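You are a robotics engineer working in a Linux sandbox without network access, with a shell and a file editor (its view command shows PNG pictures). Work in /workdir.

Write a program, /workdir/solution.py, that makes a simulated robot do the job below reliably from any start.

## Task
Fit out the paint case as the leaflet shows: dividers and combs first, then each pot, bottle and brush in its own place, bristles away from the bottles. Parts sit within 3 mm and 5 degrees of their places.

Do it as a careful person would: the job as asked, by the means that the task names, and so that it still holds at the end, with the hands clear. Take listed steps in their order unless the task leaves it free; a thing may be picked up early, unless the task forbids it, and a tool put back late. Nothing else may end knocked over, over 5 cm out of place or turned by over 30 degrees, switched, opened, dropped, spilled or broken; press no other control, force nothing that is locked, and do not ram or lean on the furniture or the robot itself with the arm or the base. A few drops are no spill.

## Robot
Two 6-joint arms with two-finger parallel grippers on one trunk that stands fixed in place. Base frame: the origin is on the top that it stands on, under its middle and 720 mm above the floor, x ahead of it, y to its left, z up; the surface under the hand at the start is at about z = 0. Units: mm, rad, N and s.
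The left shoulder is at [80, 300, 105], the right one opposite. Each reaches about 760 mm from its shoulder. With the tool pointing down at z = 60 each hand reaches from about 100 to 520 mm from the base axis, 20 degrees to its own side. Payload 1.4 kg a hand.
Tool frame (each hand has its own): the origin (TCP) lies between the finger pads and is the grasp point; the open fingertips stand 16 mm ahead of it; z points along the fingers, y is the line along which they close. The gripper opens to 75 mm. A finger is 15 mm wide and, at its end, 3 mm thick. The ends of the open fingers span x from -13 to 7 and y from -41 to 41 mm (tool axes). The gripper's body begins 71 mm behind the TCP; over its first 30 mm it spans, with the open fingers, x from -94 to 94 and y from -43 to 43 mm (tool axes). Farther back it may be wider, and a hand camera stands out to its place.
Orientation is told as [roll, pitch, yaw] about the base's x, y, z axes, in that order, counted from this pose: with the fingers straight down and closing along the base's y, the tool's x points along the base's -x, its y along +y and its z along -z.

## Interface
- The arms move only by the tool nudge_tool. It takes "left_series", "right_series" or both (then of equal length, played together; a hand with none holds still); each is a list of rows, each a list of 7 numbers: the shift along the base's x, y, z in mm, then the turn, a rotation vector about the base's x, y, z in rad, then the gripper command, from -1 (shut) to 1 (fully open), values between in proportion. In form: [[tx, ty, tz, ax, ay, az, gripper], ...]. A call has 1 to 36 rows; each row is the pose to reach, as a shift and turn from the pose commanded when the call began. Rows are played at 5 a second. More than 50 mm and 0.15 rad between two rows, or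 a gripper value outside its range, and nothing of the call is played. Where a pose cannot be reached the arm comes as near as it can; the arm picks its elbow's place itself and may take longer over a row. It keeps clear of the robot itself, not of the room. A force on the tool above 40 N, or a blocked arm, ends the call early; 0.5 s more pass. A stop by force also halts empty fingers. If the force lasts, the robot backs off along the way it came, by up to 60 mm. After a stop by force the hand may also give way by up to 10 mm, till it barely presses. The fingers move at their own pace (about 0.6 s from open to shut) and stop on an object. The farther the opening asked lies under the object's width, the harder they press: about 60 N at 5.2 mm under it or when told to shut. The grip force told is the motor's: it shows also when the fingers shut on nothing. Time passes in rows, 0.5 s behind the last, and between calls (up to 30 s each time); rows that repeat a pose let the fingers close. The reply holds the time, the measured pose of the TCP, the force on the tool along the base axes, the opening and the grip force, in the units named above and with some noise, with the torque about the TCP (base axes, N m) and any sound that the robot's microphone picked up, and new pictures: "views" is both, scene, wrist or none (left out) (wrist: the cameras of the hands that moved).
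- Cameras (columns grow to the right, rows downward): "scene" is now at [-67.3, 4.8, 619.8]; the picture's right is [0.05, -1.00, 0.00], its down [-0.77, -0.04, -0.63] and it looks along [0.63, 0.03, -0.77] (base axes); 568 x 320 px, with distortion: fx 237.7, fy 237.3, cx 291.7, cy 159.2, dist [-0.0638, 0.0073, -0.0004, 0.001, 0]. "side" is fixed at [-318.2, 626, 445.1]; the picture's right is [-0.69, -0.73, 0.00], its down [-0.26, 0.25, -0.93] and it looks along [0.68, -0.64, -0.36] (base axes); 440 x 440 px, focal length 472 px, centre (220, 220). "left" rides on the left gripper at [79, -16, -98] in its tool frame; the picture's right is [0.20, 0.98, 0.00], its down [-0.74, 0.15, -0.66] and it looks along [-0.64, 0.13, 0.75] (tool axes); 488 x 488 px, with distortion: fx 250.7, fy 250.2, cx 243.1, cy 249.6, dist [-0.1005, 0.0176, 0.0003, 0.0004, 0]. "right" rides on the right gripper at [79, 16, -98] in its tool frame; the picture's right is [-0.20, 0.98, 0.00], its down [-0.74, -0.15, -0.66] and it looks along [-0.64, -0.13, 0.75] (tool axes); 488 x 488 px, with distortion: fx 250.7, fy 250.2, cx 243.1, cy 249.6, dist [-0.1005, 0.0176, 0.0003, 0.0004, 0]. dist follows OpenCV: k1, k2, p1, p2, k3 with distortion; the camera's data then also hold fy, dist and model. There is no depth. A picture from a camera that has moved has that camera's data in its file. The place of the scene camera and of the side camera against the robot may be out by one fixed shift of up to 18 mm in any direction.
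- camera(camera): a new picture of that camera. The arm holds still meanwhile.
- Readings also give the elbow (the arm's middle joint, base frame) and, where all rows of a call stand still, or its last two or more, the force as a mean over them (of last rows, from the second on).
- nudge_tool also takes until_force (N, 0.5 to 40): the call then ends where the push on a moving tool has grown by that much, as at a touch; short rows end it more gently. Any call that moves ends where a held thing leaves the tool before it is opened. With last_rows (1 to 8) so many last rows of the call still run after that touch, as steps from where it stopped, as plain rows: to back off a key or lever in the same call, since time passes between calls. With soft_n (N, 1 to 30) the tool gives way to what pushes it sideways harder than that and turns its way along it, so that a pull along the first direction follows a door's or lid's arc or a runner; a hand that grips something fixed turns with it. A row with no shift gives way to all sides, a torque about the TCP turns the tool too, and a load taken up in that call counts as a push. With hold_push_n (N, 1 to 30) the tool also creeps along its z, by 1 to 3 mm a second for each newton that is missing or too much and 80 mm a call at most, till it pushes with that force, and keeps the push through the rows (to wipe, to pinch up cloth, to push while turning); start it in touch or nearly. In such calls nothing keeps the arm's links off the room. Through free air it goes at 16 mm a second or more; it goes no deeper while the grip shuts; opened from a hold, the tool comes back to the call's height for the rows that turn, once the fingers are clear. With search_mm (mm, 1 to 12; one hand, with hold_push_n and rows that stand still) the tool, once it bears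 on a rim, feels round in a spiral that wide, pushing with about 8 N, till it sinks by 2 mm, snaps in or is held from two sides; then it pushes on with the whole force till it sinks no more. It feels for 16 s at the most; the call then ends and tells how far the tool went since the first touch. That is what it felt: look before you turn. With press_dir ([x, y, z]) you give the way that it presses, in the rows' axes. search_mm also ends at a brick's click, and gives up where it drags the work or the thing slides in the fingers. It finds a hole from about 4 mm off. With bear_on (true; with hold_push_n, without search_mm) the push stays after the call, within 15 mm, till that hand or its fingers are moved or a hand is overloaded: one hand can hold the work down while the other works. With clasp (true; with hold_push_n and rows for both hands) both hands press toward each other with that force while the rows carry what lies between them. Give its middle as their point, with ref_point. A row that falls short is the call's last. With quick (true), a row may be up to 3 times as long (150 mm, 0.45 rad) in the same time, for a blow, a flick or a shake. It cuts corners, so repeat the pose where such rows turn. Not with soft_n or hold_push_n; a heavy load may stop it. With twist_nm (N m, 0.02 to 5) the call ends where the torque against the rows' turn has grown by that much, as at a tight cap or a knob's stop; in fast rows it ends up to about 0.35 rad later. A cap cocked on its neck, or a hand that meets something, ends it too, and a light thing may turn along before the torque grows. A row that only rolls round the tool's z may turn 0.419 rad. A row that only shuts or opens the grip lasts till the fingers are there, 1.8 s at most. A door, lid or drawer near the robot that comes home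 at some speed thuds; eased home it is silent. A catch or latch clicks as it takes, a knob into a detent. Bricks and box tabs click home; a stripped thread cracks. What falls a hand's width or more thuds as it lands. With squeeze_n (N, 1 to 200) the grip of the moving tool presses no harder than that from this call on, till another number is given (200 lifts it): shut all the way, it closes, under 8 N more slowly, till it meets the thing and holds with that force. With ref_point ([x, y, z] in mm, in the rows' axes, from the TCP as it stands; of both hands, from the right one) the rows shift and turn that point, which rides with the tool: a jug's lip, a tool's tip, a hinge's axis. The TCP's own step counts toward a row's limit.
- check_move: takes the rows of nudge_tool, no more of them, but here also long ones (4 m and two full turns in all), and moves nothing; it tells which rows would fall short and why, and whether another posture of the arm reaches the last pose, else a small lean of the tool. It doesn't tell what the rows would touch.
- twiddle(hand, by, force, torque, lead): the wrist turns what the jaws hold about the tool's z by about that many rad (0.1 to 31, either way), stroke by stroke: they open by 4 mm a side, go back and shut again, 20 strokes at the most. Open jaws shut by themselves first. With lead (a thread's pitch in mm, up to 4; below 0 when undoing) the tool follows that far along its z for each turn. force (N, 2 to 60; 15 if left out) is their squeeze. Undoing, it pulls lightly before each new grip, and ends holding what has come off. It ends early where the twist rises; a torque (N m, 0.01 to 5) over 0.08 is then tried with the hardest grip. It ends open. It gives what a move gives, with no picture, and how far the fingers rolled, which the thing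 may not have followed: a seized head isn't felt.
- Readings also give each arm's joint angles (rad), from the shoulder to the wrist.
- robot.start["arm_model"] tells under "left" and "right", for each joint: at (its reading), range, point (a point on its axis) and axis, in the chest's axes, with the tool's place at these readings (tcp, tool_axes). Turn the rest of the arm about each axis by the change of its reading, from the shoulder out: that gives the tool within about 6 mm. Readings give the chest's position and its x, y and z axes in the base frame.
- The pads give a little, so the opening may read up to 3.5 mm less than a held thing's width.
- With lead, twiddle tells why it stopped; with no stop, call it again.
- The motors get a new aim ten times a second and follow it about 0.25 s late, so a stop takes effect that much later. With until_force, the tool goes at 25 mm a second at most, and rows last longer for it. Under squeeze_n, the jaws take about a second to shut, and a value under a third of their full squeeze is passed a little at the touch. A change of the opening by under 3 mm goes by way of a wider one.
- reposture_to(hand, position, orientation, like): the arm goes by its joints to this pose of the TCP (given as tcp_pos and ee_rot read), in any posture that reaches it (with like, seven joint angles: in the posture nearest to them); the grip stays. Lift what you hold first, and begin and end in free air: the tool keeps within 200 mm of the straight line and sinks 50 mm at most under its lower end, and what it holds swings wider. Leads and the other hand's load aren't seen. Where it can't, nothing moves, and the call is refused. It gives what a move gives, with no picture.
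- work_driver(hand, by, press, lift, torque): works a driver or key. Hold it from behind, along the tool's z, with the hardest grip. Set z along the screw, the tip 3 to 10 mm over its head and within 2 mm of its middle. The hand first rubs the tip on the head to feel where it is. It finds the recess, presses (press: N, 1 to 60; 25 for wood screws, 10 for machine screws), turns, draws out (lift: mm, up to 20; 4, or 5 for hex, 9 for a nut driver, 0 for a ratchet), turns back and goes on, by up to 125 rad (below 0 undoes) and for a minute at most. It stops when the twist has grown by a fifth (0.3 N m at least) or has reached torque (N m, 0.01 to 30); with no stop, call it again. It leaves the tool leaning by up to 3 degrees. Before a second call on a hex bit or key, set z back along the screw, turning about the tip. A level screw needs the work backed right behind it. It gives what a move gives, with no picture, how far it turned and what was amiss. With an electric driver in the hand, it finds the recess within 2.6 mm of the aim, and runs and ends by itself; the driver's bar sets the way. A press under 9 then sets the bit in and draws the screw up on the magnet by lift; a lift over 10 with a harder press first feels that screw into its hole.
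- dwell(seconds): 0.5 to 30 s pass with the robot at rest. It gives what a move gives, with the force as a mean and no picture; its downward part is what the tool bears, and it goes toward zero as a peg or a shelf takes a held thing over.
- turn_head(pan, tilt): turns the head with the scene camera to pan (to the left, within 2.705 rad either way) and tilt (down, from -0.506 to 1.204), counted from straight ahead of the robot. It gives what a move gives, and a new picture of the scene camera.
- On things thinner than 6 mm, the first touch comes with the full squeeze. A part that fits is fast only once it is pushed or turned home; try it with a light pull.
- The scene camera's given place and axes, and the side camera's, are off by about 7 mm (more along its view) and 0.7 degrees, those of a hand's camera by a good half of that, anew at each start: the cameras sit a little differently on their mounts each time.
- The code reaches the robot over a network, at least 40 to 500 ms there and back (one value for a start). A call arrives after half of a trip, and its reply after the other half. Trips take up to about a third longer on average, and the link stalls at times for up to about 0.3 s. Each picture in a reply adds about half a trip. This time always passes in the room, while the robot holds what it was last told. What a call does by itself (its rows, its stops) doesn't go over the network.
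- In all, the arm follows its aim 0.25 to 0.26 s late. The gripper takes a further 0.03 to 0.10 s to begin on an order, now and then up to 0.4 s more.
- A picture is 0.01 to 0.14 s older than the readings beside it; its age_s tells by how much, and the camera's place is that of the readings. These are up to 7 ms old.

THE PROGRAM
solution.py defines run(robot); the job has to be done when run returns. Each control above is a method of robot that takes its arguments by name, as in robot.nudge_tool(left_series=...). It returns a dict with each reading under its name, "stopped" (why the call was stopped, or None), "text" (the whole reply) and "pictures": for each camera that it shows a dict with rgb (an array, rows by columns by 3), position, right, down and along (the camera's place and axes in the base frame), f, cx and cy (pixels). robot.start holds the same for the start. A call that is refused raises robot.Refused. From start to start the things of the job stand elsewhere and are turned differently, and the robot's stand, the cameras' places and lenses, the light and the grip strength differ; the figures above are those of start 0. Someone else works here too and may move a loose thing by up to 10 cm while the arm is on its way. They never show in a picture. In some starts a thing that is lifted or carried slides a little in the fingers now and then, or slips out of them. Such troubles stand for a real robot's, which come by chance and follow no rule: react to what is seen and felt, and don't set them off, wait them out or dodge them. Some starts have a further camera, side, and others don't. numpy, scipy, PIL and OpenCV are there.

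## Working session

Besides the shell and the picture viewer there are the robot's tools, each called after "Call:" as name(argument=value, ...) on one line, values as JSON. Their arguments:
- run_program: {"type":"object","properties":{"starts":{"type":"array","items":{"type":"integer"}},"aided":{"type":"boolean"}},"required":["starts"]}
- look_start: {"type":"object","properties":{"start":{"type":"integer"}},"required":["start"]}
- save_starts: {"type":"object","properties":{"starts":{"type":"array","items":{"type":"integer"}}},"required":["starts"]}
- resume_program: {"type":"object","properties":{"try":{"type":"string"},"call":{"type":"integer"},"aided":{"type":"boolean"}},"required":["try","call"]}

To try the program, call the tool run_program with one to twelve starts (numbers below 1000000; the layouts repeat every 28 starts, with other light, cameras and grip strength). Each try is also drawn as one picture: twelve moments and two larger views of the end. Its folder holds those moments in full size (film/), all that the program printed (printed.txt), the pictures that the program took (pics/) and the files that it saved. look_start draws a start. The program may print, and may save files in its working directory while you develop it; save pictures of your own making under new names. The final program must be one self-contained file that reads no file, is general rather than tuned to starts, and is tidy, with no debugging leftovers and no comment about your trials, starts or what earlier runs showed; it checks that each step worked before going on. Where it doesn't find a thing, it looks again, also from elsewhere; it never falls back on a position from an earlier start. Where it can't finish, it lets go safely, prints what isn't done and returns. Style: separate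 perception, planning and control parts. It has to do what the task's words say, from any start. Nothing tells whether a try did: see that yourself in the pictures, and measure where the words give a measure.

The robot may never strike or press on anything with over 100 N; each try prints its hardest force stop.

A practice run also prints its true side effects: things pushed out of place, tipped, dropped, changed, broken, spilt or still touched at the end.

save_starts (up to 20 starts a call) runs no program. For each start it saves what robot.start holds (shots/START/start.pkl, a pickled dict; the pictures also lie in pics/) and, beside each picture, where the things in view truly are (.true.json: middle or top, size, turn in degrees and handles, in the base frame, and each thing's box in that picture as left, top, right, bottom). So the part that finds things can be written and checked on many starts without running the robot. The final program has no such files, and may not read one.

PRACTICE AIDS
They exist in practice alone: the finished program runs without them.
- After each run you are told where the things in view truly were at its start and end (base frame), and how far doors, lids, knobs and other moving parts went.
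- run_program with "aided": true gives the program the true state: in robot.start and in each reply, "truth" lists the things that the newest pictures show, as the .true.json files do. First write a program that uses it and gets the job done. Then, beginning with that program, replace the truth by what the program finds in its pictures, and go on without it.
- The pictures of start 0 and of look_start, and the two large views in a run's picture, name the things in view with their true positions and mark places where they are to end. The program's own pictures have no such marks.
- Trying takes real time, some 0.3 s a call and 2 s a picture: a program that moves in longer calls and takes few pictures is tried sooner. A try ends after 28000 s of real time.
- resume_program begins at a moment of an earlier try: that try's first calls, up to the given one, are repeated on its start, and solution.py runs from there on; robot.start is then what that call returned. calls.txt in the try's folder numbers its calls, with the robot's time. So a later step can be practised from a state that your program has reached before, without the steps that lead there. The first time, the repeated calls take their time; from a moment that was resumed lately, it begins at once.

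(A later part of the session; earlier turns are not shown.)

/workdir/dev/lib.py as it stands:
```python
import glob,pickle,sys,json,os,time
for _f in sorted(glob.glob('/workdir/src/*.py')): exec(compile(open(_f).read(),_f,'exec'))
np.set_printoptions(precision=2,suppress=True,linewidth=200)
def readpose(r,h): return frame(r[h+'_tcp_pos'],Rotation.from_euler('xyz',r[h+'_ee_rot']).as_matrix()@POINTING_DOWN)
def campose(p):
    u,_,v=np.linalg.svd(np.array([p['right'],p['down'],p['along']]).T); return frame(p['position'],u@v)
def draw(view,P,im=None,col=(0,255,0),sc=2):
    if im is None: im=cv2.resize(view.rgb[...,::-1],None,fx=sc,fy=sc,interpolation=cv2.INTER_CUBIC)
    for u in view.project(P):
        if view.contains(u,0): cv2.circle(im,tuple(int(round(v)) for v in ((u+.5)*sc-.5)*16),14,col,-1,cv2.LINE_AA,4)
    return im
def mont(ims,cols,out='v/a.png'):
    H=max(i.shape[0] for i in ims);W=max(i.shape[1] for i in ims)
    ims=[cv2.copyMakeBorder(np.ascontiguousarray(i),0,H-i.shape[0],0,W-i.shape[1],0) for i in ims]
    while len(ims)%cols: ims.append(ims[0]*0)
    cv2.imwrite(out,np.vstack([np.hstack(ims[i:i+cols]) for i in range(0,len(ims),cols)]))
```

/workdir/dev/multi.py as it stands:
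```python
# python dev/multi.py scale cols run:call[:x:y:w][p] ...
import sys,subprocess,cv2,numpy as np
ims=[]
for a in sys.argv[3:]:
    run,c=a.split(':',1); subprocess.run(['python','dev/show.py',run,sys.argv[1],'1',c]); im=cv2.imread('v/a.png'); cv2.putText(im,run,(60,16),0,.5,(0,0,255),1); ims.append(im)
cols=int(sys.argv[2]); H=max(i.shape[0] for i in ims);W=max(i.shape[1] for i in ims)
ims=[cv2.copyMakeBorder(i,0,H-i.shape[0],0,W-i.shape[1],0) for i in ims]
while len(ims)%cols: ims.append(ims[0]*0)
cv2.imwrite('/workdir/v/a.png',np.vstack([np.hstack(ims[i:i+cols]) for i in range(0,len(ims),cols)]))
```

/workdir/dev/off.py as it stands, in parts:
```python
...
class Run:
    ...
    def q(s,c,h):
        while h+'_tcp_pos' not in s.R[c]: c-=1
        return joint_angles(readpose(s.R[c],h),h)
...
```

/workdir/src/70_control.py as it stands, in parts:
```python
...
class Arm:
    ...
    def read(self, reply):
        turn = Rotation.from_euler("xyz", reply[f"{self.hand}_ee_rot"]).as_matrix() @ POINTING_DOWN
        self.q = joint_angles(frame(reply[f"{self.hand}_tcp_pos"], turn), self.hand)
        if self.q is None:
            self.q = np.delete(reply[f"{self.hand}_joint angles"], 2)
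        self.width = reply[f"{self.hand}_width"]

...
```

```bash
cd /workdir && cat runs/031_start38/printed.txt; ls runs/031_start38 | head -50; ls runs/031_start38/film; python dev/multi.py 1 3 031_start38:288p 031_start38:292p 031_start38:295p 031_start38:298p; grep -n "" runs/031_start38/log.txt | sed -n '/^[0-9]*:28[0-9] /,/^[0-9]*:300 /p' | cut -c1-200 | head -60
```

```text
Try 1: the right arm was stopped: stopped in row 16 (right hand): the held thing left the tool; the commanded pose is now the measured one.
The comb 2 slipped out of the fingers.
Try 2: the comb 2 is out of reach.
Try 3: the comb 2 is nowhere to be seen.
Try 1: the comb 2 is out of reach.
Try 2: the comb 2 is out of reach.
Try 1: the comb 2 is out of reach.
Try 2: the comb 2 is out of reach.
Not done: comb 2, red pot, orange pot, yellow pot, green pot, blue pot, purple pot, brown bottle, oil bottle, black brush, blue brush, green brush, red brush.
calls 383 wall 1425
calls.txt
film
film.png
log.pkl
log.txt
pics
printed.txt
solution.py
state_103.pkl
state_115.pkl
state_133.pkl
state_143.pkl
state_152.pkl
state_162.pkl
state_171.pkl
state_181.pkl
state_190.pkl
state_200.pkl
state_211.pkl
state_239.pkl
state_248.pkl
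state_260.pkl
state_276.pkl
state_360.pkl
state_375.pkl
state_381.pkl
state_50.pkl
00_0s.png
01_41s.png
02_83s.png
03_106s.png
04_167s.png
05_214s.png
06_299s.png
07_374s.png
08_517s.png
09_642s.png
10_762s.png
11_844s.png
242:282 at grip [-0.45  0.02 -0.02 -0.16 -0.17 -0.03]
243:283 width 11.20 [-0.45  0.02 -0.01 -0.11 -0.15 -0.03]
244:285 !! nudge_tool stopped in row 16 (right hand): the held thing left the tool; the commanded pose is now the measured one []
245:285 TROUBLE comb 2 the right arm was stopped: stopped in row 16 (right hand): the held thing left the tool; the commanded pose is now the measured one
246:288   locate ['comb 1'] e0.09 c0.00 s0.25 sh0.84 [-1.24  0.02 -0.16  0.03 -0.    1.57] 0.5s
247:288   locate ['comb 1'] e0.62 c0.96 s1.42 sh0.62 [-14.93 -10.     3.1   -0.04   0.01   1.98] 0.4s
248:288   locate ['comb 1'] e0.56 c0.84 s1.15 sh0.57 [-9.42 -2.86  1.72 -0.03  0.02  1.85] 0.3s
249:288   locate ['comb 1'] e0.55 c0.46 s0.94 sh1.00 [  0.99 -12.45   2.87   0.     0.05   7.05] 0.3s
250:288   locate ['comb 1'] e0.60 c0.54 s1.04 sh1.00 [  3.74 -17.6    2.41   0.01  -0.02  -4.53] 0.4s
251:288 plan comb 2 None inf False None
252:288 TROUBLE comb 2 the comb 2 is out of reach
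253:291   locate ['comb 1'] e0.53 c0.19 s0.67 sh0.62 [10.65 -0.23  0.76  0.03  0.02  0.15] 0.4s
254:291   locate ['comb 1'] e0.45 c0.40 s0.80 sh0.97 [ 9.28  6.42  3.11 -0.02  0.04 10.48] 0.3s
255:291   locate ['comb 1'] e0.52 c0.45 s0.90 sh0.99 [ 1.05  3.2   0.97  0.01  0.06 12.84] 0.4s
256:291   locate ['comb 1'] e0.62 c0.54 s0.96 sh0.85 [  2.85 -13.26   2.53  -0.04  -0.15 -17.29] 0.3s
257:291   locate ['comb 1'] e0.57 c0.54 s1.03 sh0.86 [-3.83 -8.02  2.78 -0.02  0.13  8.7 ] 0.3s
258:295   locate ['comb 1'] none  0.4s
259:295   locate ['comb 1'] e0.28 c0.74 s0.98 sh0.61 [-1.72 -3.87 -0.29  0.01  0.02  1.65] 0.3s
260:295   locate ['comb 1'] e0.22 c0.63 s0.82 sh0.70 [-8.31 -4.15  0.18 -0.01 -0.01  3.41] 0.3s
261:295   locate ['comb 1'] e0.29 c0.80 s0.90 sh0.52 [15.96 -1.63  1.4   0.    0.02 -1.76] 0.3s
262:295   locate ['comb 1'] e0.19 c0.27 s0.62 sh0.97 [-0.7  -1.04 -0.14 -0.   -0.   -2.22] 0.3s
263:298   locate ['comb 1'] e0.51 c0.91 s1.26 sh0.22 [3.53 1.27 0.18 0.03 0.02 0.15] 0.5s
264:298   locate ['comb 1'] e0.47 c0.84 s1.19 sh0.59 [-12.13  -6.71   1.88  -0.02   0.01   2.11] 0.4s
265:298   locate ['comb 1'] e0.52 c0.53 s1.01 sh1.00 [-4.45 -8.83  0.5  -0.08 -0.03  8.26] 0.3s
266:298   locate ['comb 1'] e0.35 c0.84 s1.07 sh0.61 [-3.41 -7.5   1.33  0.    0.02  2.08] 0.4s
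267:298   locate ['comb 1'] e0.50 c0.58 s1.09 sh1.00 [ 6.09 -8.73  0.32 -0.08 -0.01 -5.35] 0.4s
268:302 found comb 2 [263.87  52.82   0.41] 0.84 1.42
269:306   locate ['comb 1'] e0.40 c0.41 s0.84 sh0.81 [ 0.04 -1.79  0.55  0.04  0.05  3.07] 0.5s
270:306   locate ['comb 1'] e0.34 c0.66 s1.02 sh0.84 [ 1.99  0.06  0.62  0.02  0.01 -5.79] 0.3s
271:306   locate ['comb 1'] e0.18 c0.68 s0.74 sh0.76 [ -0.82 -11.43   1.93  -0.02   0.04  11.02] 0.3s
272:306   locate ['comb 1'] e0.38 c0.39 s0.80 sh0.84 [-3.97 -3.65  0.94  0.05  0.05  8.72] 0.4s
273:306   locate ['comb 1'] e0.23 c0.60 s0.71 sh0.70 [ 5.02 -7.65  1.09  0.02  0.01  2.4 ] 0.4s
274:309   locate ['comb 1'] e0.34 c0.33 s0.72 sh0.89 [ 0.55  0.02 -0.19  0.   -0.02 -0.15] 0.5s
275:309   locate ['comb 1'] e0.32 c0.26 s0.65 sh0.93 [-0.44 -0.26  0.29  0.06 -0.01 -1.27] 0.3s
276:309   locate ['comb 1'] e0.37 c0.29 s0.75 sh0.95 [ 0.07  1.11 -0.31 -0.01 -0.02 -2.46] 0.3s
277:309   locate ['comb 1'] e0.41 c0.26 s0.72 sh0.79 [ -1.49 -10.65  -0.16   0.02  -0.01   6.56] 0.3s
278:309   locate ['comb 1'] e0.28 c0.15 s0.61 sh1.00 [ 1.57  7.84  3.48  0.02  0.07 -5.37] 0.3s
279:312   locate ['comb 1'] e0.45 c0.00 s0.03 sh0.17 [ 0.08 -1.45 -0.28  0.01  0.01  1.67] 0.4s
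280:312   locate ['comb 1'] e0.46 c0.57 s0.86 sh0.71 [ 3.55  8.6   4.65 -0.    0.01  1.99] 0.3s
281:312   locate ['comb 1'] e0.41 c0.52 s0.65 sh0.49 [-0.42 10.38  1.86 -0.01 -0.01  1.84] 0.4s
282:312   locate ['comb 1'] e0.39 c0.50 s0.42 sh0.46 [ 0.8   8.43  1.29 -0.02  0.01 -0.48] 0.4s
283:312   locate ['comb 1'] e0.37 c0.76 s0.70 sh0.36 [-11.77  11.25   2.24  -0.01  -0.01  -3.87] 0.3s
284:317 found comb 2 [ 256.97 -144.12    1.18] 0.81 1.36
285:322   locate ['comb 1'] e0.24 c0.36 s0.70 sh0.98 [-0.81  0.27  0.08  0.01  0.05  2.61] 0.5s
286:322   locate ['comb 1'] e0.32 c0.52 s0.89 sh0.82 [ 4.75  0.71  0.18  0.04 -0.05 -5.73] 0.4s
287:322   locate ['comb 1'] e0.27 c0.56 s0.86 sh0.82 [-1.17 -4.91  0.3  -0.02  0.04  6.27] 0.4s
288:322   locate ['comb 1'] e0.22 c0.31 s0.59 sh0.98 [-1.41  0.78 -0.1   0.01 -0.   -0.11] 0.3s
289:322   locate ['comb 1'] e0.20 c0.58 s0.77 sh0.81 [-0.74 -4.77  0.53 -0.01 -0.01 -1.54] 0.3s
290:325   locate ['comb 1'] e0.32 c0.48 s0.89 sh0.85 [-0.29 -2.96  0.89 -0.04  0.04  4.71] 0.6s
291:325   locate ['comb 1'] e0.25 c0.51 s0.76 sh0.83 [-0.34 -4.85  0.74 -0.   -0.   -2.21] 0.4s
292:325   locate ['comb 1'] e0.41 c0.63 s0.88 sh0.65 [ 6.43 -8.19  1.83  0.02  0.   -0.17] 0.4s
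293:325   locate ['comb 1'] e0.27 c0.44 s0.79 sh0.88 [-0.02 -0.29 -0.34 -0.02  0.   -0.46] 0.3s
294:325   locate ['comb 1'] e0.22 c0.29 s0.59 sh0.95 [-0.84  1.3  -0.49 -0.03  0.01  0.38] 0.3s
295:328   locate ['comb 1'] e0.28 c0.47 s0.66 sh0.78 [-6.7  -8.77  0.22  0.03 -0.    4.47] 0.5s
296:328   locate ['comb 1'] e0.26 c0.52 s0.73 sh0.66 [-0.06  0.59 -0.74 -0.01 -0.02 -0.6 ] 0.3s
297:328   locate ['comb 1'] e0.39 c0.71 s0.76 sh0.63 [-0.99 -9.86  1.14 -0.   -0.03 -4.71] 0.3s
298:328   locate ['comb 1'] e0.38 c0.25 s0.71 sh0.90 [ 0.07  0.21  0.27 -0.01 -0.02 -0.51] 0.3s
299:328   locate ['comb 1'] e0.27 c0.57 s0.62 sh0.44 [ 2.89 -0.1  -0.58  0.02 -0.03 -0.92] 0.2s
300:331   locate ['comb 1'] e0.47 c0.50 s0.87 sh1.00 [-16.42 -13.86   9.53  -0.     0.05   7.38] 0.2s
301:331   locate ['comb 1'] e0.56 c0.47 s0.93 sh1.00 [ 1.19  4.9   0.91  0.   -0.01 -5.16] 0.2sTraceback (most recent call last):
  File "/workdir/dev/show.py", line 10, in <module>
    c=int(a); im=cv2.imread(files[shots.index(c)]); wrist=im.shape[0]==im.shape[1]
                                  ~~~~~~~~~~~^^^
ValueError: 292 is not in list
```

```bash
cd /workdir && export OMP_NUM_THREADS=1 OPENBLAS_NUM_THREADS=1; cat > /tmp/a.py <<'E'
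exec(open('dev/off.py').read())
r=Run('031_start39')
for c in range(404,452):
    n,k=r.K[c]; R=r.R[c]
    if 'right_tcp_pos' in R:
        print(c,n,len(k.get('right_series',[])),np.array(R['right_tcp_pos']),np.array(R['right_joint angles']),r.q(c,'right'),np.array(R['right_contact_force']),R.get('stopped'))
    else: print(c,n)
E
python /tmp/a.py; grep -E "^(40[0-9]|41[0-9]|42[0-9]|43[0-9]|44[0-9]) " runs/031_start39/log.txt | grep -v locate | cut -c1-200
```

```text
404 check_move
405 nudge_tool 15 [ 327.9 -721.3   31.2] [-1.12  0.76  0.    1.19  0.9   1.02 -0.98] [-1.12  0.76  1.19  0.9   1.02 -0.98] [-1.5 -0.3  3.3] None
406 nudge_tool 2 [ 328.3 -722.8   31.2] [-1.11  0.76  0.    1.19  0.89  1.02 -0.98] [-1.12  0.75  1.19  0.89  1.02 -0.98] [-0.9 -0.2  1.4] None
407 nudge_tool 2 [ 328.8 -721.6   31.3] [-1.12  0.76  0.    1.19  0.9   1.02 -0.98] [-1.12  0.76  1.19  0.9   1.02 -0.98] [-1.  0.  2.] None
408 nudge_tool 2 [ 329.4 -722.2   31. ] [-1.11  0.76  0.    1.19  0.89  1.02 -0.98] [-1.12  0.76  1.19  0.89  1.02 -0.98] [-0.5 -1.1  2.6] None
409 nudge_tool 6 [ 295.9 -719.7   64.8] [-1.18  0.71  0.    1.12  1.07  1.   -1.06] [-1.18  0.72  1.12  1.08  1.   -1.06] [-0.8  0.2 -1.1] None
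410 nudge_tool 11 [ 286.1 -683.4  102. ] [-1.21  0.64  0.    1.13  1.14  1.14  0.14] [-1.21  0.64  1.13  1.14  1.14  0.14] [-0.2  2.4 -0.7] None
411 nudge_tool 10 [ 287.6 -700.4   92.3] [-1.24  0.66  0.    1.15  1.21  1.3   1.34] [-1.24  0.66  1.14  1.21  1.3   1.34] [-0.2 -0.5  0.3] None
412 nudge_tool 6 [ 273.9 -724.3   79.6] [-1.26  0.68  0.    1.15  1.25  1.38  1.94] [-1.26  0.68  1.14  1.25  1.38  1.94] [-0.6  1.4  0.2] None
413 dwell 0 [ 273.9 -724.3   79.6] [-1.26  0.68  0.    1.15  1.25  1.38  1.94] [-1.26  0.68  1.14  1.25  1.38  1.94] [-0.2  0.2  0.2] None
414 camera
415 nudge_tool 10 [ 291.7 -681.5   99.5] [-1.09  0.46  0.    1.38  0.96  1.6   0.9 ] [-1.09  0.46  1.38  0.96  1.6   0.9 ] [ 1.  -2.2  0.6] None
416 nudge_tool 8 [ 288.5 -673.3  126.7] [-0.97  0.29  0.    1.54  0.76  1.75  0.16] [-0.97  0.29  1.54  0.76  1.75  0.16] [0.4 0.3 0.2] None
417 dwell 0 [ 288.5 -673.3  126.8] [-0.97  0.29  0.    1.54  0.76  1.75  0.16] [-0.97  0.29  1.54  0.76  1.75  0.16] [ 0.  -0.8  0. ] None
418 camera
419 nudge_tool 6 [ 320.6 -678.   135.7] [-0.99  0.65  0.    0.92  1.25  1.57  0.27] [-0.99  0.65  0.92  1.26  1.57  0.27] [ 0.5 -1.6  0.7] None
420 dwell 0 [ 320.8 -678.2  135.4] [-0.99  0.65  0.    0.92  1.25  1.57  0.27] [-0.99  0.64  0.92  1.25  1.57  0.27] [ 0.4  0.1 -0.5] None
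421 camera
422 nudge_tool 6 [ 362.2 -656.7  144.4] [-0.7   0.57  0.    1.09  1.1   2.2   0.66] [-0.7   0.57  1.1   1.1   2.2   0.66] [ 1.6 -1.4  1.3] None
423 dwell 0 [ 362.2 -656.7  144.1] [-0.7   0.57  0.    1.09  1.1   2.2   0.66] [-0.7   0.57  1.09  1.1   2.21  0.66] [ 0.8 -0.6 -0.3] None
424 camera
425 nudge_tool 16 [-160.9 -604.2  123.2] [-2.2   0.52  0.    1.17  1.38  1.57  0.  ] [-2.2   0.52  1.17  1.38  1.57  0.  ] [ 0.5 -0.9  0.5] None
426 turn_head 0 [-161.1 -604.2  123.2] [-2.2   0.52  0.    1.17  1.38  1.57  0.  ] [-2.2   0.52  1.17  1.38  1.57  0.  ] [-0.9 -0.4  0.3] None
427 turn_head 0 [-161.2 -604.1  123.2] [-2.2   0.52  0.    1.17  1.38  1.57  0.  ] [-2.2   0.52  1.17  1.38  1.57  0.  ] [-0.3 -0.7  0.4] None
428 turn_head 0 [-161.3 -604.   123.3] [-2.2   0.52  0.    1.17  1.38  1.57  0.  ] [-2.2   0.52  1.17  1.38  1.57  0.  ] [ 0.  -0.8  0.7] None
429 nudge_tool 15 [ 351.4 -588.7  110.6] [-0.77  0.48  0.    1.27  1.19  1.77  0.72] [-0.77  0.48  1.27  1.18  1.77  0.71] [ 0.9 -0.5  0.5] None
430 dwell 0 [ 351.4 -588.6  110.5] [-0.77  0.48  0.    1.27  1.19  1.77  0.71] [-0.77  0.48  1.27  1.18  1.77  0.71] [ 1.6 -1.4  0. ] None
431 camera
432 nudge_tool 7 [ 279.5 -595.7  119.3] [-0.85  0.31  0.    1.48  1.11  1.74 -0.06] [-0.85  0.31  1.48  1.11  1.74 -0.06] [ 0.7 -0.5 -0.3] None
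433 dwell 0 [ 279.4 -595.7  119.2] [-0.85  0.31  0.    1.48  1.11  1.74 -0.06] [-0.85  0.31  1.48  1.11  1.74 -0.06] [ 0.8 -0.6  0.4] None
434 camera
435 nudge_tool 6 [ 322.1 -568.9  117.5] [-0.79  0.08  0.    1.81  0.74  1.71  0.45] [-0.79  0.08  1.81  0.74  1.71  0.44] [ 2.1 -1.4  1.6] None
436 dwell 0 [ 322.5 -568.6  117.4] [-0.79  0.08  0.    1.81  0.74  1.71  0.45] [-0.79  0.08  1.81  0.74  1.71  0.45] [ 0.2 -1.2  0.3] None
437 camera
438 nudge_tool 10 [ 316.4 -666.3   97.8] [-1.12  0.49  0.    1.38  1.02  1.38  1.3 ] [-1.12  0.49  1.38  1.03  1.38  1.3 ] [-0.2  1.8 -0.2] None
439 nudge_tool 7 [ 273.6 -738.9   76.6] [-1.33  0.74  0.    1.11  1.21  1.18  1.81] [-1.33  0.74  1.12  1.21  1.18  1.81] [ 0.1  2.  -0.7] None
440 nudge_tool 2 [ 273.6 -738.9   76.7] [-1.33  0.74  0.    1.11  1.21  1.18  1.81] [-1.33  0.74  1.12  1.2   1.18  1.81] [0.5 1.8 0.6] None
441 nudge_tool 2 [ 273.6 -739.    76.7] [-1.33  0.74  0.    1.11  1.21  1.18  1.81] [-1.33  0.74  1.12  1.2   1.18  1.81] [-0.4  0.4  0.2] None
442 nudge_tool 2 [ 273.5 -739.1   76.7] [-1.33  0.74  0.    1.11  1.21  1.18  1.81] [-1.33  0.74  1.12  1.2   1.18  1.81] [-0.2  1.  -0.3] None
443 nudge_tool 2 [ 273.5 -738.9   76.8] [-1.33  0.74  0.    1.11  1.21  1.18  1.82] [-1.33  0.75  1.11  1.21  1.18  1.82] [ 0.3  1.8 -0.2] None
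444 nudge_tool 7 [ 249.8 -745.2  129. ] [-1.39  0.79  0.    0.83  1.48  1.17  1.77] [-1.38  0.79  0.83  1.48  1.17  1.77] [-0.7  0.8  0.1] None
445 nudge_tool 10 [ 234.2 -703.2  118.8] [-1.38  0.81  0.    0.82  1.47  1.09  0.48] [-1.38  0.81  0.82  1.47  1.09  0.48] [0.5 0.  0.5] None
446 nudge_tool 10 [ 209.5 -722.5   86.1] [-1.36  0.81  0.    0.86  1.41  1.02 -0.81] [-1.36  0.81  0.87  1.41  1.02 -0.81] [ 0.4 -2.9  0.9] None
447 nudge_tool 5 [ 211.9 -741.8   73.5] [-1.36  0.8   0.    0.93  1.36  0.99 -1.32] [-1.36  0.8   0.93  1.35  0.99 -1.32] [ 0.8  2.5 -0.4] None
448 nudge_tool 2 [ 212.4 -741.7   73.8] [-1.36  0.8   0.    0.93  1.36  0.99 -1.32] [-1.36  0.8   0.93  1.35  0.99 -1.32] [-1.2 -0.9 -0.5] None
449 nudge_tool 2 [ 212.5 -741.7   73.9] [-1.36  0.8   0.    0.93  1.36  0.99 -1.32] [-1.36  0.8   0.93  1.35  0.99 -1.32] [0.4 0.4 0.5] None
450 nudge_tool 2 [ 212.5 -741.7   73.9] [-1.36  0.8   0.    0.93  1.36  0.99 -1.32] [-1.36  0.8   0.92  1.36  0.99 -1.32] [-1.  -0.1 -0.4] None
451 nudge_tool 2 [ 212.5 -741.7   74. ] [-1.36  0.8   0.    0.93  1.36  0.99 -1.32] [-1.36  0.8   0.92  1.36  0.99 -1.32] [ 0.5 -0.6  0.5] None
400 plan long divider right 0.91 False [22.5   0.   28.    0.93 -0.    3.  ]
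405 at grip [ 0.41 -1.51  2.41 -0.32 -0.44  0.12]
406 width 0.00 [ 0.8  -3.01  2.44 -0.79 -0.53  0.02]
407 TROUBLE long divider the long divider wasn't gripped
409 plan long divider right 2.12 False [-67.5    0.    28.    -0.31   0.     3.13]
428 found long divider [ 331.19 -607.11    0.82] 0.71 1.48
437 plan long divider right 1.93 False [-22.5    0.    28.    -0.62   0.     3.08]
442 TROUBLE long divider the right arm fell short
444 plan long divider right 3.13 False [67.5   0.   28.    0.93 -0.    3.  ]
```

```bash
cd /workdir && grep -E "^(3[7-9][0-9]|4[0-9][0-9]|5[0-9][0-9]) " runs/031_start32/log.txt | cut -c1-170 | head -90
```

```text
373   locate ['case'] e0.79 c0.59 s1.53 sh0.82 [ 1.87  1.7   0.38  0.2  -0.2   0.19] 2.4s
373   locate ['green pot'] e0.95 c0.64 s1.52 sh0.73 [ 0.64  0.06 -0.45 -0.37 -0.92  0.  ] 0.4s
373   locate ['green pot'] e0.93 c0.65 s1.52 sh0.74 [-0.22  1.96 -0.   -0.01 -0.01 -0.  ] 0.3s
373   measured green pot [ 1.84  0.72 -0.   -0.01  0.01 -0.  ]
373 inspected green pot [ 1.84  0.36 -0.   -0.    0.01 -0.  ]
373 checkpoint done green pot wall 1298
373 plan blue pot left 2.25 False [ 0.   0.  56.   0.   0.4  0. ]
376   locate ['blue pot'] e0.99 c0.48 s1.81 sh1.00 [-4.76 -4.43  7.08 -0.03  0.01  0.  ] 0.6s
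377 not admitted [1.31 0.69 1.06 1.38 1.17 1.61]
377 plan blue pot left 3.47 False [ 0.   0.  56.   0.   0.4  0. ]
380   locate ['blue pot'] e0.62 c0.52 s1.62 sh1.00 [-0.81  3.19 -4.02  0.1   0.02  0.  ] 0.7s
381 not admitted [1.33 0.53 1.32 1.18 1.18 1.93]
381 plan blue pot left 4.44 False [ 0.   0.  56.   0.  -0.6  0. ]
386   locate ['blue pot'] e0.80 c0.51 s1.59 sh0.96 [-2.4  -5.13  7.17 -0.3   0.05  0.01] 0.7s
387 not admitted [ 1.42  0.69  0.99  1.38  0.99 -1.39]
387 plan blue pot right 1.79 True [ 0.  0. 56.  0.  0.  0.]
397   locate ['blue pot'] e0.84 c0.59 s1.80 sh1.00 [ 5.37  3.26  0.48 -0.18  0.02 -0.21] 0.8s
398 not admitted [ 1.47 -0.42  2.16  1.41  1.58  0.63]
398 plan blue pot left 5.27 False [ 0.    0.   56.    0.   -0.75  0.  ]
407   locate ['blue pot'] e0.79 c0.63 s1.74 sh1.00 [-4.88 -8.08  7.   -0.32 -0.14  0.03] 0.8s
408 not admitted [ 1.44  0.2   1.82  0.49  1.16 -0.46]
408 plan blue pot right 3.13 True [ 0.   0.  56.   0.   0.2  0. ]
416   locate ['blue pot'] e0.88 c0.59 s1.84 sh1.00 [ 1.49  7.47  0.19 -0.01 -0.05 -0.  ] 1.0s
417 not admitted [ 1.04 -0.47  2.24  1.47  1.42  0.99]
417 plan blue pot right 3.55 True [ 0.  0. 56.  0.  0.  0.]
420   locate ['blue pot'] e0.86 c0.60 s1.81 sh1.00 [ 2.01  1.43 -0.2  -0.13  0.09 -0.  ] 0.9s
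421 not admitted [ 1.34 -0.54  2.24  1.44  1.58  1.29]
421 plan blue pot left 6.32 False [ 0.   0.  56.   0.   0.2  0. ]
427   locate ['blue pot'] e0.86 c0.51 s1.69 sh1.00 [ 0.04 -2.53  7.17 -0.12 -0.07 -0.08] 0.8s
428 not admitted [1.42 0.7  0.95 1.46 1.37 1.72]
428 TROUBLE blue pot the blue pot can't be made out
428 plan blue pot right 4.55 True [ 0.   0.  56.   0.   0.2  0. ]
435   locate ['blue pot'] e0.90 c0.57 s1.84 sh1.00 [ 0.34 -0.05  1.63  0.04  0.12  0.01] 0.9s
436 not admitted [ 1.32 -0.23  2.08  1.46  1.48  0.48]
436 plan blue pot left 8.22 False [ 0.   0.  56.   0.  -0.6  0. ]
445   locate ['blue pot'] e0.85 c0.61 s1.71 sh1.00 [-2.34 -6.22  7.45 -0.68  0.12 -0.03] 0.8s
446 not admitted [ 1.55  0.26  1.67  0.64  1.42 -0.19]
446 plan blue pot right 5.47 True [ 0.   0.  56.   0.  -0.3  0. ]
456   locate ['blue pot'] e0.97 c0.52 s1.90 sh1.00 [ 4.37 10.17 -0.38 -0.06  0.39  0.  ] 0.9s
457 not admitted [ 1.51 -0.64  2.25  1.41  1.31 -1.13]
457 plan blue pot left 8.81 False [ 0.   0.  56.   0.  -0.9  0. ]
467   locate ['blue pot'] e0.79 c0.53 s1.30 sh0.69 [-7.37 -7.8   7.99 -0.6   0.14  0.41] 0.9s
468 not admitted [ 1.28  0.44  1.53  0.89  0.71 -1.16]
468 plan blue pot right 6.46 True [ 0.    0.   56.    0.   -0.15  0.  ]
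477   locate ['blue pot'] e0.84 c0.61 s1.78 sh1.00 [ 7.13  6.88 -0.15 -0.25  0.05 -0.22] 1.0s
478 not admitted [ 1.62 -0.55  2.21  1.42  1.7   1.04]
478 plan blue pot left 9.55 False [ 0.   0.  56.   0.   0.4  0. ]
485   locate ['blue pot'] e0.62 c0.54 s1.61 sh1.00 [-3.49 -0.44 -3.17  0.01 -0.02 -0.  ] 0.9s
486 not admitted [1.33 0.49 1.38 1.14 1.19 1.92]
486 plan blue pot right 6.43 True [ 0.    0.   56.    0.   -0.45  0.  ]
494   locate ['blue pot'] e0.92 c0.56 s1.90 sh1.00 [ 1.73  0.98 -1.13  0.04  0.47 -0.16] 0.9s
495 not admitted [ 1.24 -0.56  2.28  1.46  1.14 -1.69]
495 plan blue pot right 7.33 True [ 0.   0.  56.   0.   0.4  0. ]
500   locate ['blue pot'] e1.00 c0.36 s1.71 sh1.00 [-2.28 -3.22  1.75 -0.01 -0.01  0.  ] 0.9s
501 not admitted [ 0.99 -0.16  2.16  1.44  1.32  0.63]
501 TROUBLE blue pot the blue pot can't be made out
502 plan blue pot left 10.45 False [ 0.   0.  56.   0.  -0.9  0. ]
511   locate ['blue pot'] e0.75 c0.62 s1.65 sh1.00 [-1.61 -5.35  7.7  -0.35 -0.25 -0.  ] 1.0s
512 not admitted [ 1.33  0.24  1.82  0.51  0.85 -0.75]
512 plan blue pot left 11.73 False [ 0.   0.  56.   0.  -0.9  0. ]
515   locate ['blue pot'] e0.73 c0.65 s1.71 sh1.00 [ 0.45 -0.97  8.4  -0.17 -0.1   0.01] 0.7s
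516 not admitted [ 1.41  0.14  1.99  0.26  1.05 -0.43]
516 plan blue pot right 9.40 True [ 0.    0.   56.    0.   -0.15  0.  ]
526   locate ['blue pot'] e0.94 c0.49 s1.84 sh1.00 [ 6.35 10.96  0.6   0.07  0.1  -0.01] 0.8s
526 plan blue pot left 11.80 False [ 0.    0.   56.    0.   -0.75  0.  ]
536   locate ['blue pot'] e0.82 c0.57 s1.58 sh0.82 [-6.56 -6.75  7.29 -0.32  0.2   0.04] 0.8s
537 not admitted [ 1.34  0.69  1.03  1.4   0.84 -1.49]
537 plan blue pot right 9.29 True [ 0.    0.   56.    0.   -0.15  0.  ]
547   locate ['blue pot'] e0.92 c0.49 s1.84 sh1.00 [ 6.44  6.64  0.3   0.    0.03 -0.  ] 0.8s
548 not admitted [ 1.74 -0.54  2.2   1.39  1.46 -0.91]
548 plan blue pot right 9.74 True [ 0.    0.   56.    0.   -0.15  0.  ]
551   locate ['blue pot'] e0.94 c0.50 s1.81 sh1.00 [ 0.15  0.1   0.29  0.12  0.26 -0.03] 0.8s
552 not admitted [ 1.71 -0.53  2.22  1.42  1.43 -1.47]
552 plan blue pot left 12.94 False [ 0.    0.   56.    0.   -0.75  0.  ]
563   locate ['blue pot'] e0.74 c0.60 s1.70 sh1.00 [ -7.83 -10.77   6.46  -0.47  -0.08   0.06] 0.8s
563 plan blue pot left 13.34 False [ 0.    0.   56.    0.   -0.75  0.  ]
566   locate ['blue pot'] e0.85 c0.64 s1.68 sh1.00 [ 3.1   0.32  8.58 -0.75  0.09 -0.01] 0.7s
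567 not admitted [ 1.54  0.15  1.87  0.4   1.37 -0.17]
567 TROUBLE blue pot the blue pot can't be made out
569 plan blue pot right 10.93 True [ 0.   0.  56.   0.  -0.3  0. ]
578   locate ['blue pot'] e0.88 c0.59 s1.85 sh1.00 [ 4.85  9.74 -0.26 -0.1  -0.16 -0.31] 0.9s
578 plan blue pot right 10.54 True [ 0.    0.   56.    0.   -0.15  0.  ]
581   locate ['blue pot'] e0.87 c0.61 s1.82 sh1.00 [-1.45 -1.15 -0.06 -0.06  0.23 -0.05] 0.8s
582 not admitted [ 1.58 -0.53  2.23  1.44  1.73  1.53]
582 plan blue pot left 14.10 False [ 0.   0.  56.   0.  -0.6  0. ]
589   locate ['blue pot'] e0.88 c0.67 s1.79 sh1.00 [-0.34 -7.64  6.98 -0.27  0.47 -0.04] 0.8s
592 at grip [-0.71 -0.4   0.97 -0.14 -0.   -0.12]
593 width 34.60 [-0.72 -0.5   1.07 -0.09 -0.08 -0.05]
597   locate ['blue pot'] e0.85 c0.52 s0.94 sh0.95 [-1.63  0.19  2.66  0.   -0.55  0.  ] 0.6s
597   locate ['blue pot'] e0.84 c0.52 s0.92 sh0.95 [-1.51  0.23  2.57 -0.   -0.36 -0.  ] 0.4s
```

```bash
cd /workdir && export OMP_NUM_THREADS=1 OPENBLAS_NUM_THREADS=1; cat > /tmp/a.py <<'E'
exec(open('dev/off.py').read())
r=Run('031_start39')
for c in (438,439,440,447): print(c,r.R[c]['text'][:400].replace('\n',' | '))
r=Run('031_start32')
for c in range(370,595):
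    n,k=r.K[c]
    if n=='check_move': print(c,list(k),len(list(k.values())[0]),r.R[c]['text'][:330].replace('\n',' | '))
print([t for t in r.R[0]['truth'] if 'blue' in t['name']],[t for t in r.R[376]['truth'] if 'blue' in t['name']])
E
python /tmp/a.py
```

```text
438 time: 1092.8 | left_tcp_pos: [-156.0, 601.1, 137.3] | left_ee_rot: [-0.005, -0.098, 2.199] | left_contact_force: [1.2, -0.7, 0.4] | left_ft_torque: [0.01, 0.01, 0.02] | left_width: 75.1 | left_grasp_force: 0.1 | left_joint angles: [-2.196, 0.48, 0.0, 1.164, 1.398, 1.566, 0.003] | left_elbow: [-22.0, 415.3, 338.5] | right_tcp_pos: [316.4, -666.3, 97.8] | right_ee_rot: [0.29, 0.114, -2.388] | right_contact_force: [-0.2, 
439 time: 1095.0 | left_tcp_pos: [-156.0, 601.1, 137.3] | left_ee_rot: [-0.005, -0.098, 2.199] | left_contact_force: [0.6, -0.3, 0.3] | left_ft_torque: [-0.01, -0.04, -0.01] | left_width: 75.1 | left_grasp_force: 0.1 | left_joint angles: [-2.196, 0.48, 0.0, 1.164, 1.398, 1.566, 0.003] | left_elbow: [-22.0, 415.3, 338.5] | right_tcp_pos: [273.6, -738.9, 76.6] | right_ee_rot: [-0.017, 0.396, -3.128] | right_contact_force: [0
440 time: 1096.2 | left_tcp_pos: [-156.0, 601.1, 137.3] | left_ee_rot: [-0.005, -0.098, 2.199] | left_contact_force: [0.6, -0.2, 0.4] | left_mean force: [0.08, 0.14, -0.06] | left_ft_torque: [-0.04, -0.04, -0.04] | left_width: 75.1 | left_grasp_force: 0.0 | left_joint angles: [-2.196, 0.48, 0.0, 1.164, 1.398, 1.566, 0.003] | left_elbow: [-22.0, 415.3, 338.5] | right_tcp_pos: [273.6, -738.9, 76.7] | right_ee_rot: [-0.016, 0
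447 time: 1111.0 | left_tcp_pos: [-156.3, 601.1, 137.4] | left_ee_rot: [-0.005, -0.098, 2.199] | left_contact_force: [-0.1, 0.3, 0.4] | left_ft_torque: [0.01, -0.03, -0.01] | left_width: 75.1 | left_grasp_force: 0.2 | left_joint angles: [-2.196, 0.48, 0.0, 1.164, 1.398, 1.566, 0.003] | left_elbow: [-22.0, 415.3, 338.5] | right_tcp_pos: [211.9, -741.8, 73.5] | right_ee_rot: [0.094, -0.576, -0.052] | right_contact_force: [0.
377 ['left_series'] 7 left hand would fall short: row 4, 5, 6, 7 (row 4: the arm would meet the robot's body; short by 7.0 mm and 0.0 rad; no clear posture reaches the last pose from here; it does with the tool turned by [-0.471, -0.14, 0.192] rad about the base axes)
381 ['left_series'] 8 left hand would fall short: row 5, 6, 7, 8 (row 5: the arm would meet the robot's body; short by 14.0 mm and 0.0 rad; no clear posture reaches the last pose from here)
387 ['left_series'] 7 left hand would fall short: row 4, 5, 6, 7 (row 4: the arm would meet the robot's body; short by 8.0 mm and 0.0 rad; no clear posture reaches the last pose from here; it does with the tool turned by [-0.209, -0.052, 0.14] rad about the base axes)
398 ['right_series'] 8 right hand would fall short: row 5, 6, 7, 8 (row 5: the arm would meet the robot's body; short by 7.0 mm and 0.0 rad; no clear posture reaches the last pose from here)
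408 ['left_series'] 8 left hand would fall short: row 6, 7, 8 (row 6: the arm would meet the robot's body; short by 13.0 mm and 0.0 rad; no clear posture reaches the last pose from here; it does with the tool turned by [0.087, -0.209, 0.14] rad about the base axes)
417 ['right_series'] 8 right hand would fall short: row 5, 6, 7, 8 (row 5: the arm would meet the robot's body; short by 11.0 mm and 0.0 rad; no clear posture reaches the last pose from here)
421 ['right_series'] 8 right hand would fall short: row 5, 6, 7, 8 (row 5: the arm would meet the robot's body; short by 11.0 mm and 0.0 rad; no clear posture reaches the last pose from here; it does with the tool turned by [-0.524, -0.017, -0.017] rad about the base axes)
428 ['left_series'] 7 left hand would fall short: row 4, 5, 6, 7 (row 4: the arm would meet the robot's body; short by 4.0 mm and 0.0 rad; no clear posture reaches the last pose from here; it does with the tool turned by [-0.244, -0.07, 0.052] rad about the base axes)
436 ['right_series'] 8 right hand would fall short: row 5, 6, 7, 8 (row 5: the arm would meet the robot's body; short by 7.0 mm and 0.0 rad; no clear posture reaches the last pose from here; it does with the tool turned by [-0.349, -0.367, 0.105] rad about the base axes)
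446 ['left_series'] 7 left hand would fall short: row 5, 6 (row 5: the arm would meet the robot's body; short by 8.0 mm and 0.0 rad; another posture of the arm reaches the last pose)
457 ['right_series'] 8 right hand would fall short: row 5, 6, 7, 8 (row 5: the arm would meet the robot's body; short by 12.0 mm and 0.0 rad; no clear posture reaches the last pose from here)
468 ['left_series'] 8 left hand would fall short: row 5, 6, 7, 8 (row 5: the arm would meet the robot's body; short by 10.0 mm and 0.0 rad; no clear posture reaches the last pose from here; it does with the tool turned by [-0.14, -0.087, 0.209] rad about the base axes)
478 ['right_series'] 8 right hand would fall short: row 5, 6, 7, 8 (row 5: the arm would meet the robot's body; short by 9.0 mm and 0.0 rad; no clear posture reaches the last pose from here)
486 ['left_series'] 8 left hand would fall short: row 5, 6, 7, 8 (row 5: the arm would meet the robot's body; short by 15.0 mm and 0.0 rad; no clear posture reaches the last pose from here)
495 ['right_series'] 7 right hand would fall short: row 4, 5, 6, 7 (row 4: the arm would meet the robot's body; short by 13.0 mm and 0.0 rad; no clear posture reaches the last pose from here)
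501 ['right_series'] 7 right hand would fall short: row 4, 5, 6, 7 (row 4: the arm would meet the robot's body; short by 11.0 mm and 0.0 rad; no clear posture reaches the last pose from here)
512 ['left_series'] 8 left hand would fall short: row 5, 6, 7, 8 (row 5: the arm would meet the robot's body; short by 6.0 mm and 0.0 rad; no clear posture reaches the last pose from here; it does with the tool turned by [-0.122, -0.105, 0.209] rad about the base axes)
516 ['left_series'] 8 left hand would fall short: row 6, 7, 8 (row 6: the arm would meet the robot's body; short by 12.0 mm and 0.0 rad; no clear posture reaches the last pose from here; it does with the tool turned by [0.105, -0.192, 0.157] rad about the base axes)
537 ['left_series'] 8 left hand would fall short: row 5, 6, 7, 8 (row 5: the arm would meet the robot's body; short by 12.0 mm and 0.0 rad; no clear posture reaches the last pose from here; it does with the tool turned by [-0.192, -0.052, 0.175] rad about the base axes)
548 ['right_series'] 8 right hand would fall short: row 5, 6, 8 (row 5: the arm would meet the robot's body; short by 9.0 mm and 0.0 rad; no clear posture reaches the last pose from here)
552 ['right_series'] 7 right hand would fall short: row 4, 5, 6, 7 (row 4: the arm would meet the robot's body; short by 8.0 mm and 0.0 rad; no clear posture reaches the last pose from here)
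567 ['left_series'] 7 left hand would fall short: row 5, 6 (row 5: the arm would meet the robot's body; short by 6.0 mm and 0.0 rad; another posture of the arm reaches the last pose)
582 ['right_series'] 7 right hand would fall short: row 4, 5, 6, 7 (row 4: the arm would meet the robot's body; short by 9.0 mm and 0.0 rad; no clear posture reaches the last pose from here)
590 ['left_series'] 7 every row is in reach
[{'name': 'blue paint pot', 'centre': [42.0, -164.0, 28.0], 'size': [36.0, 36.0, 56.0], 'yaw': 115.0, 'tilt': 0, 'foot_top_z': [0.0, 56.0]}] [{'name': 'blue paint pot', 'centre': [42.0, -164.0, 28.0], 'size': [36.0, 36.0, 56.0], 'yaw': 115.0, 'tilt': 0, 'foot_top_z': [0.0, 56.0]}]
```

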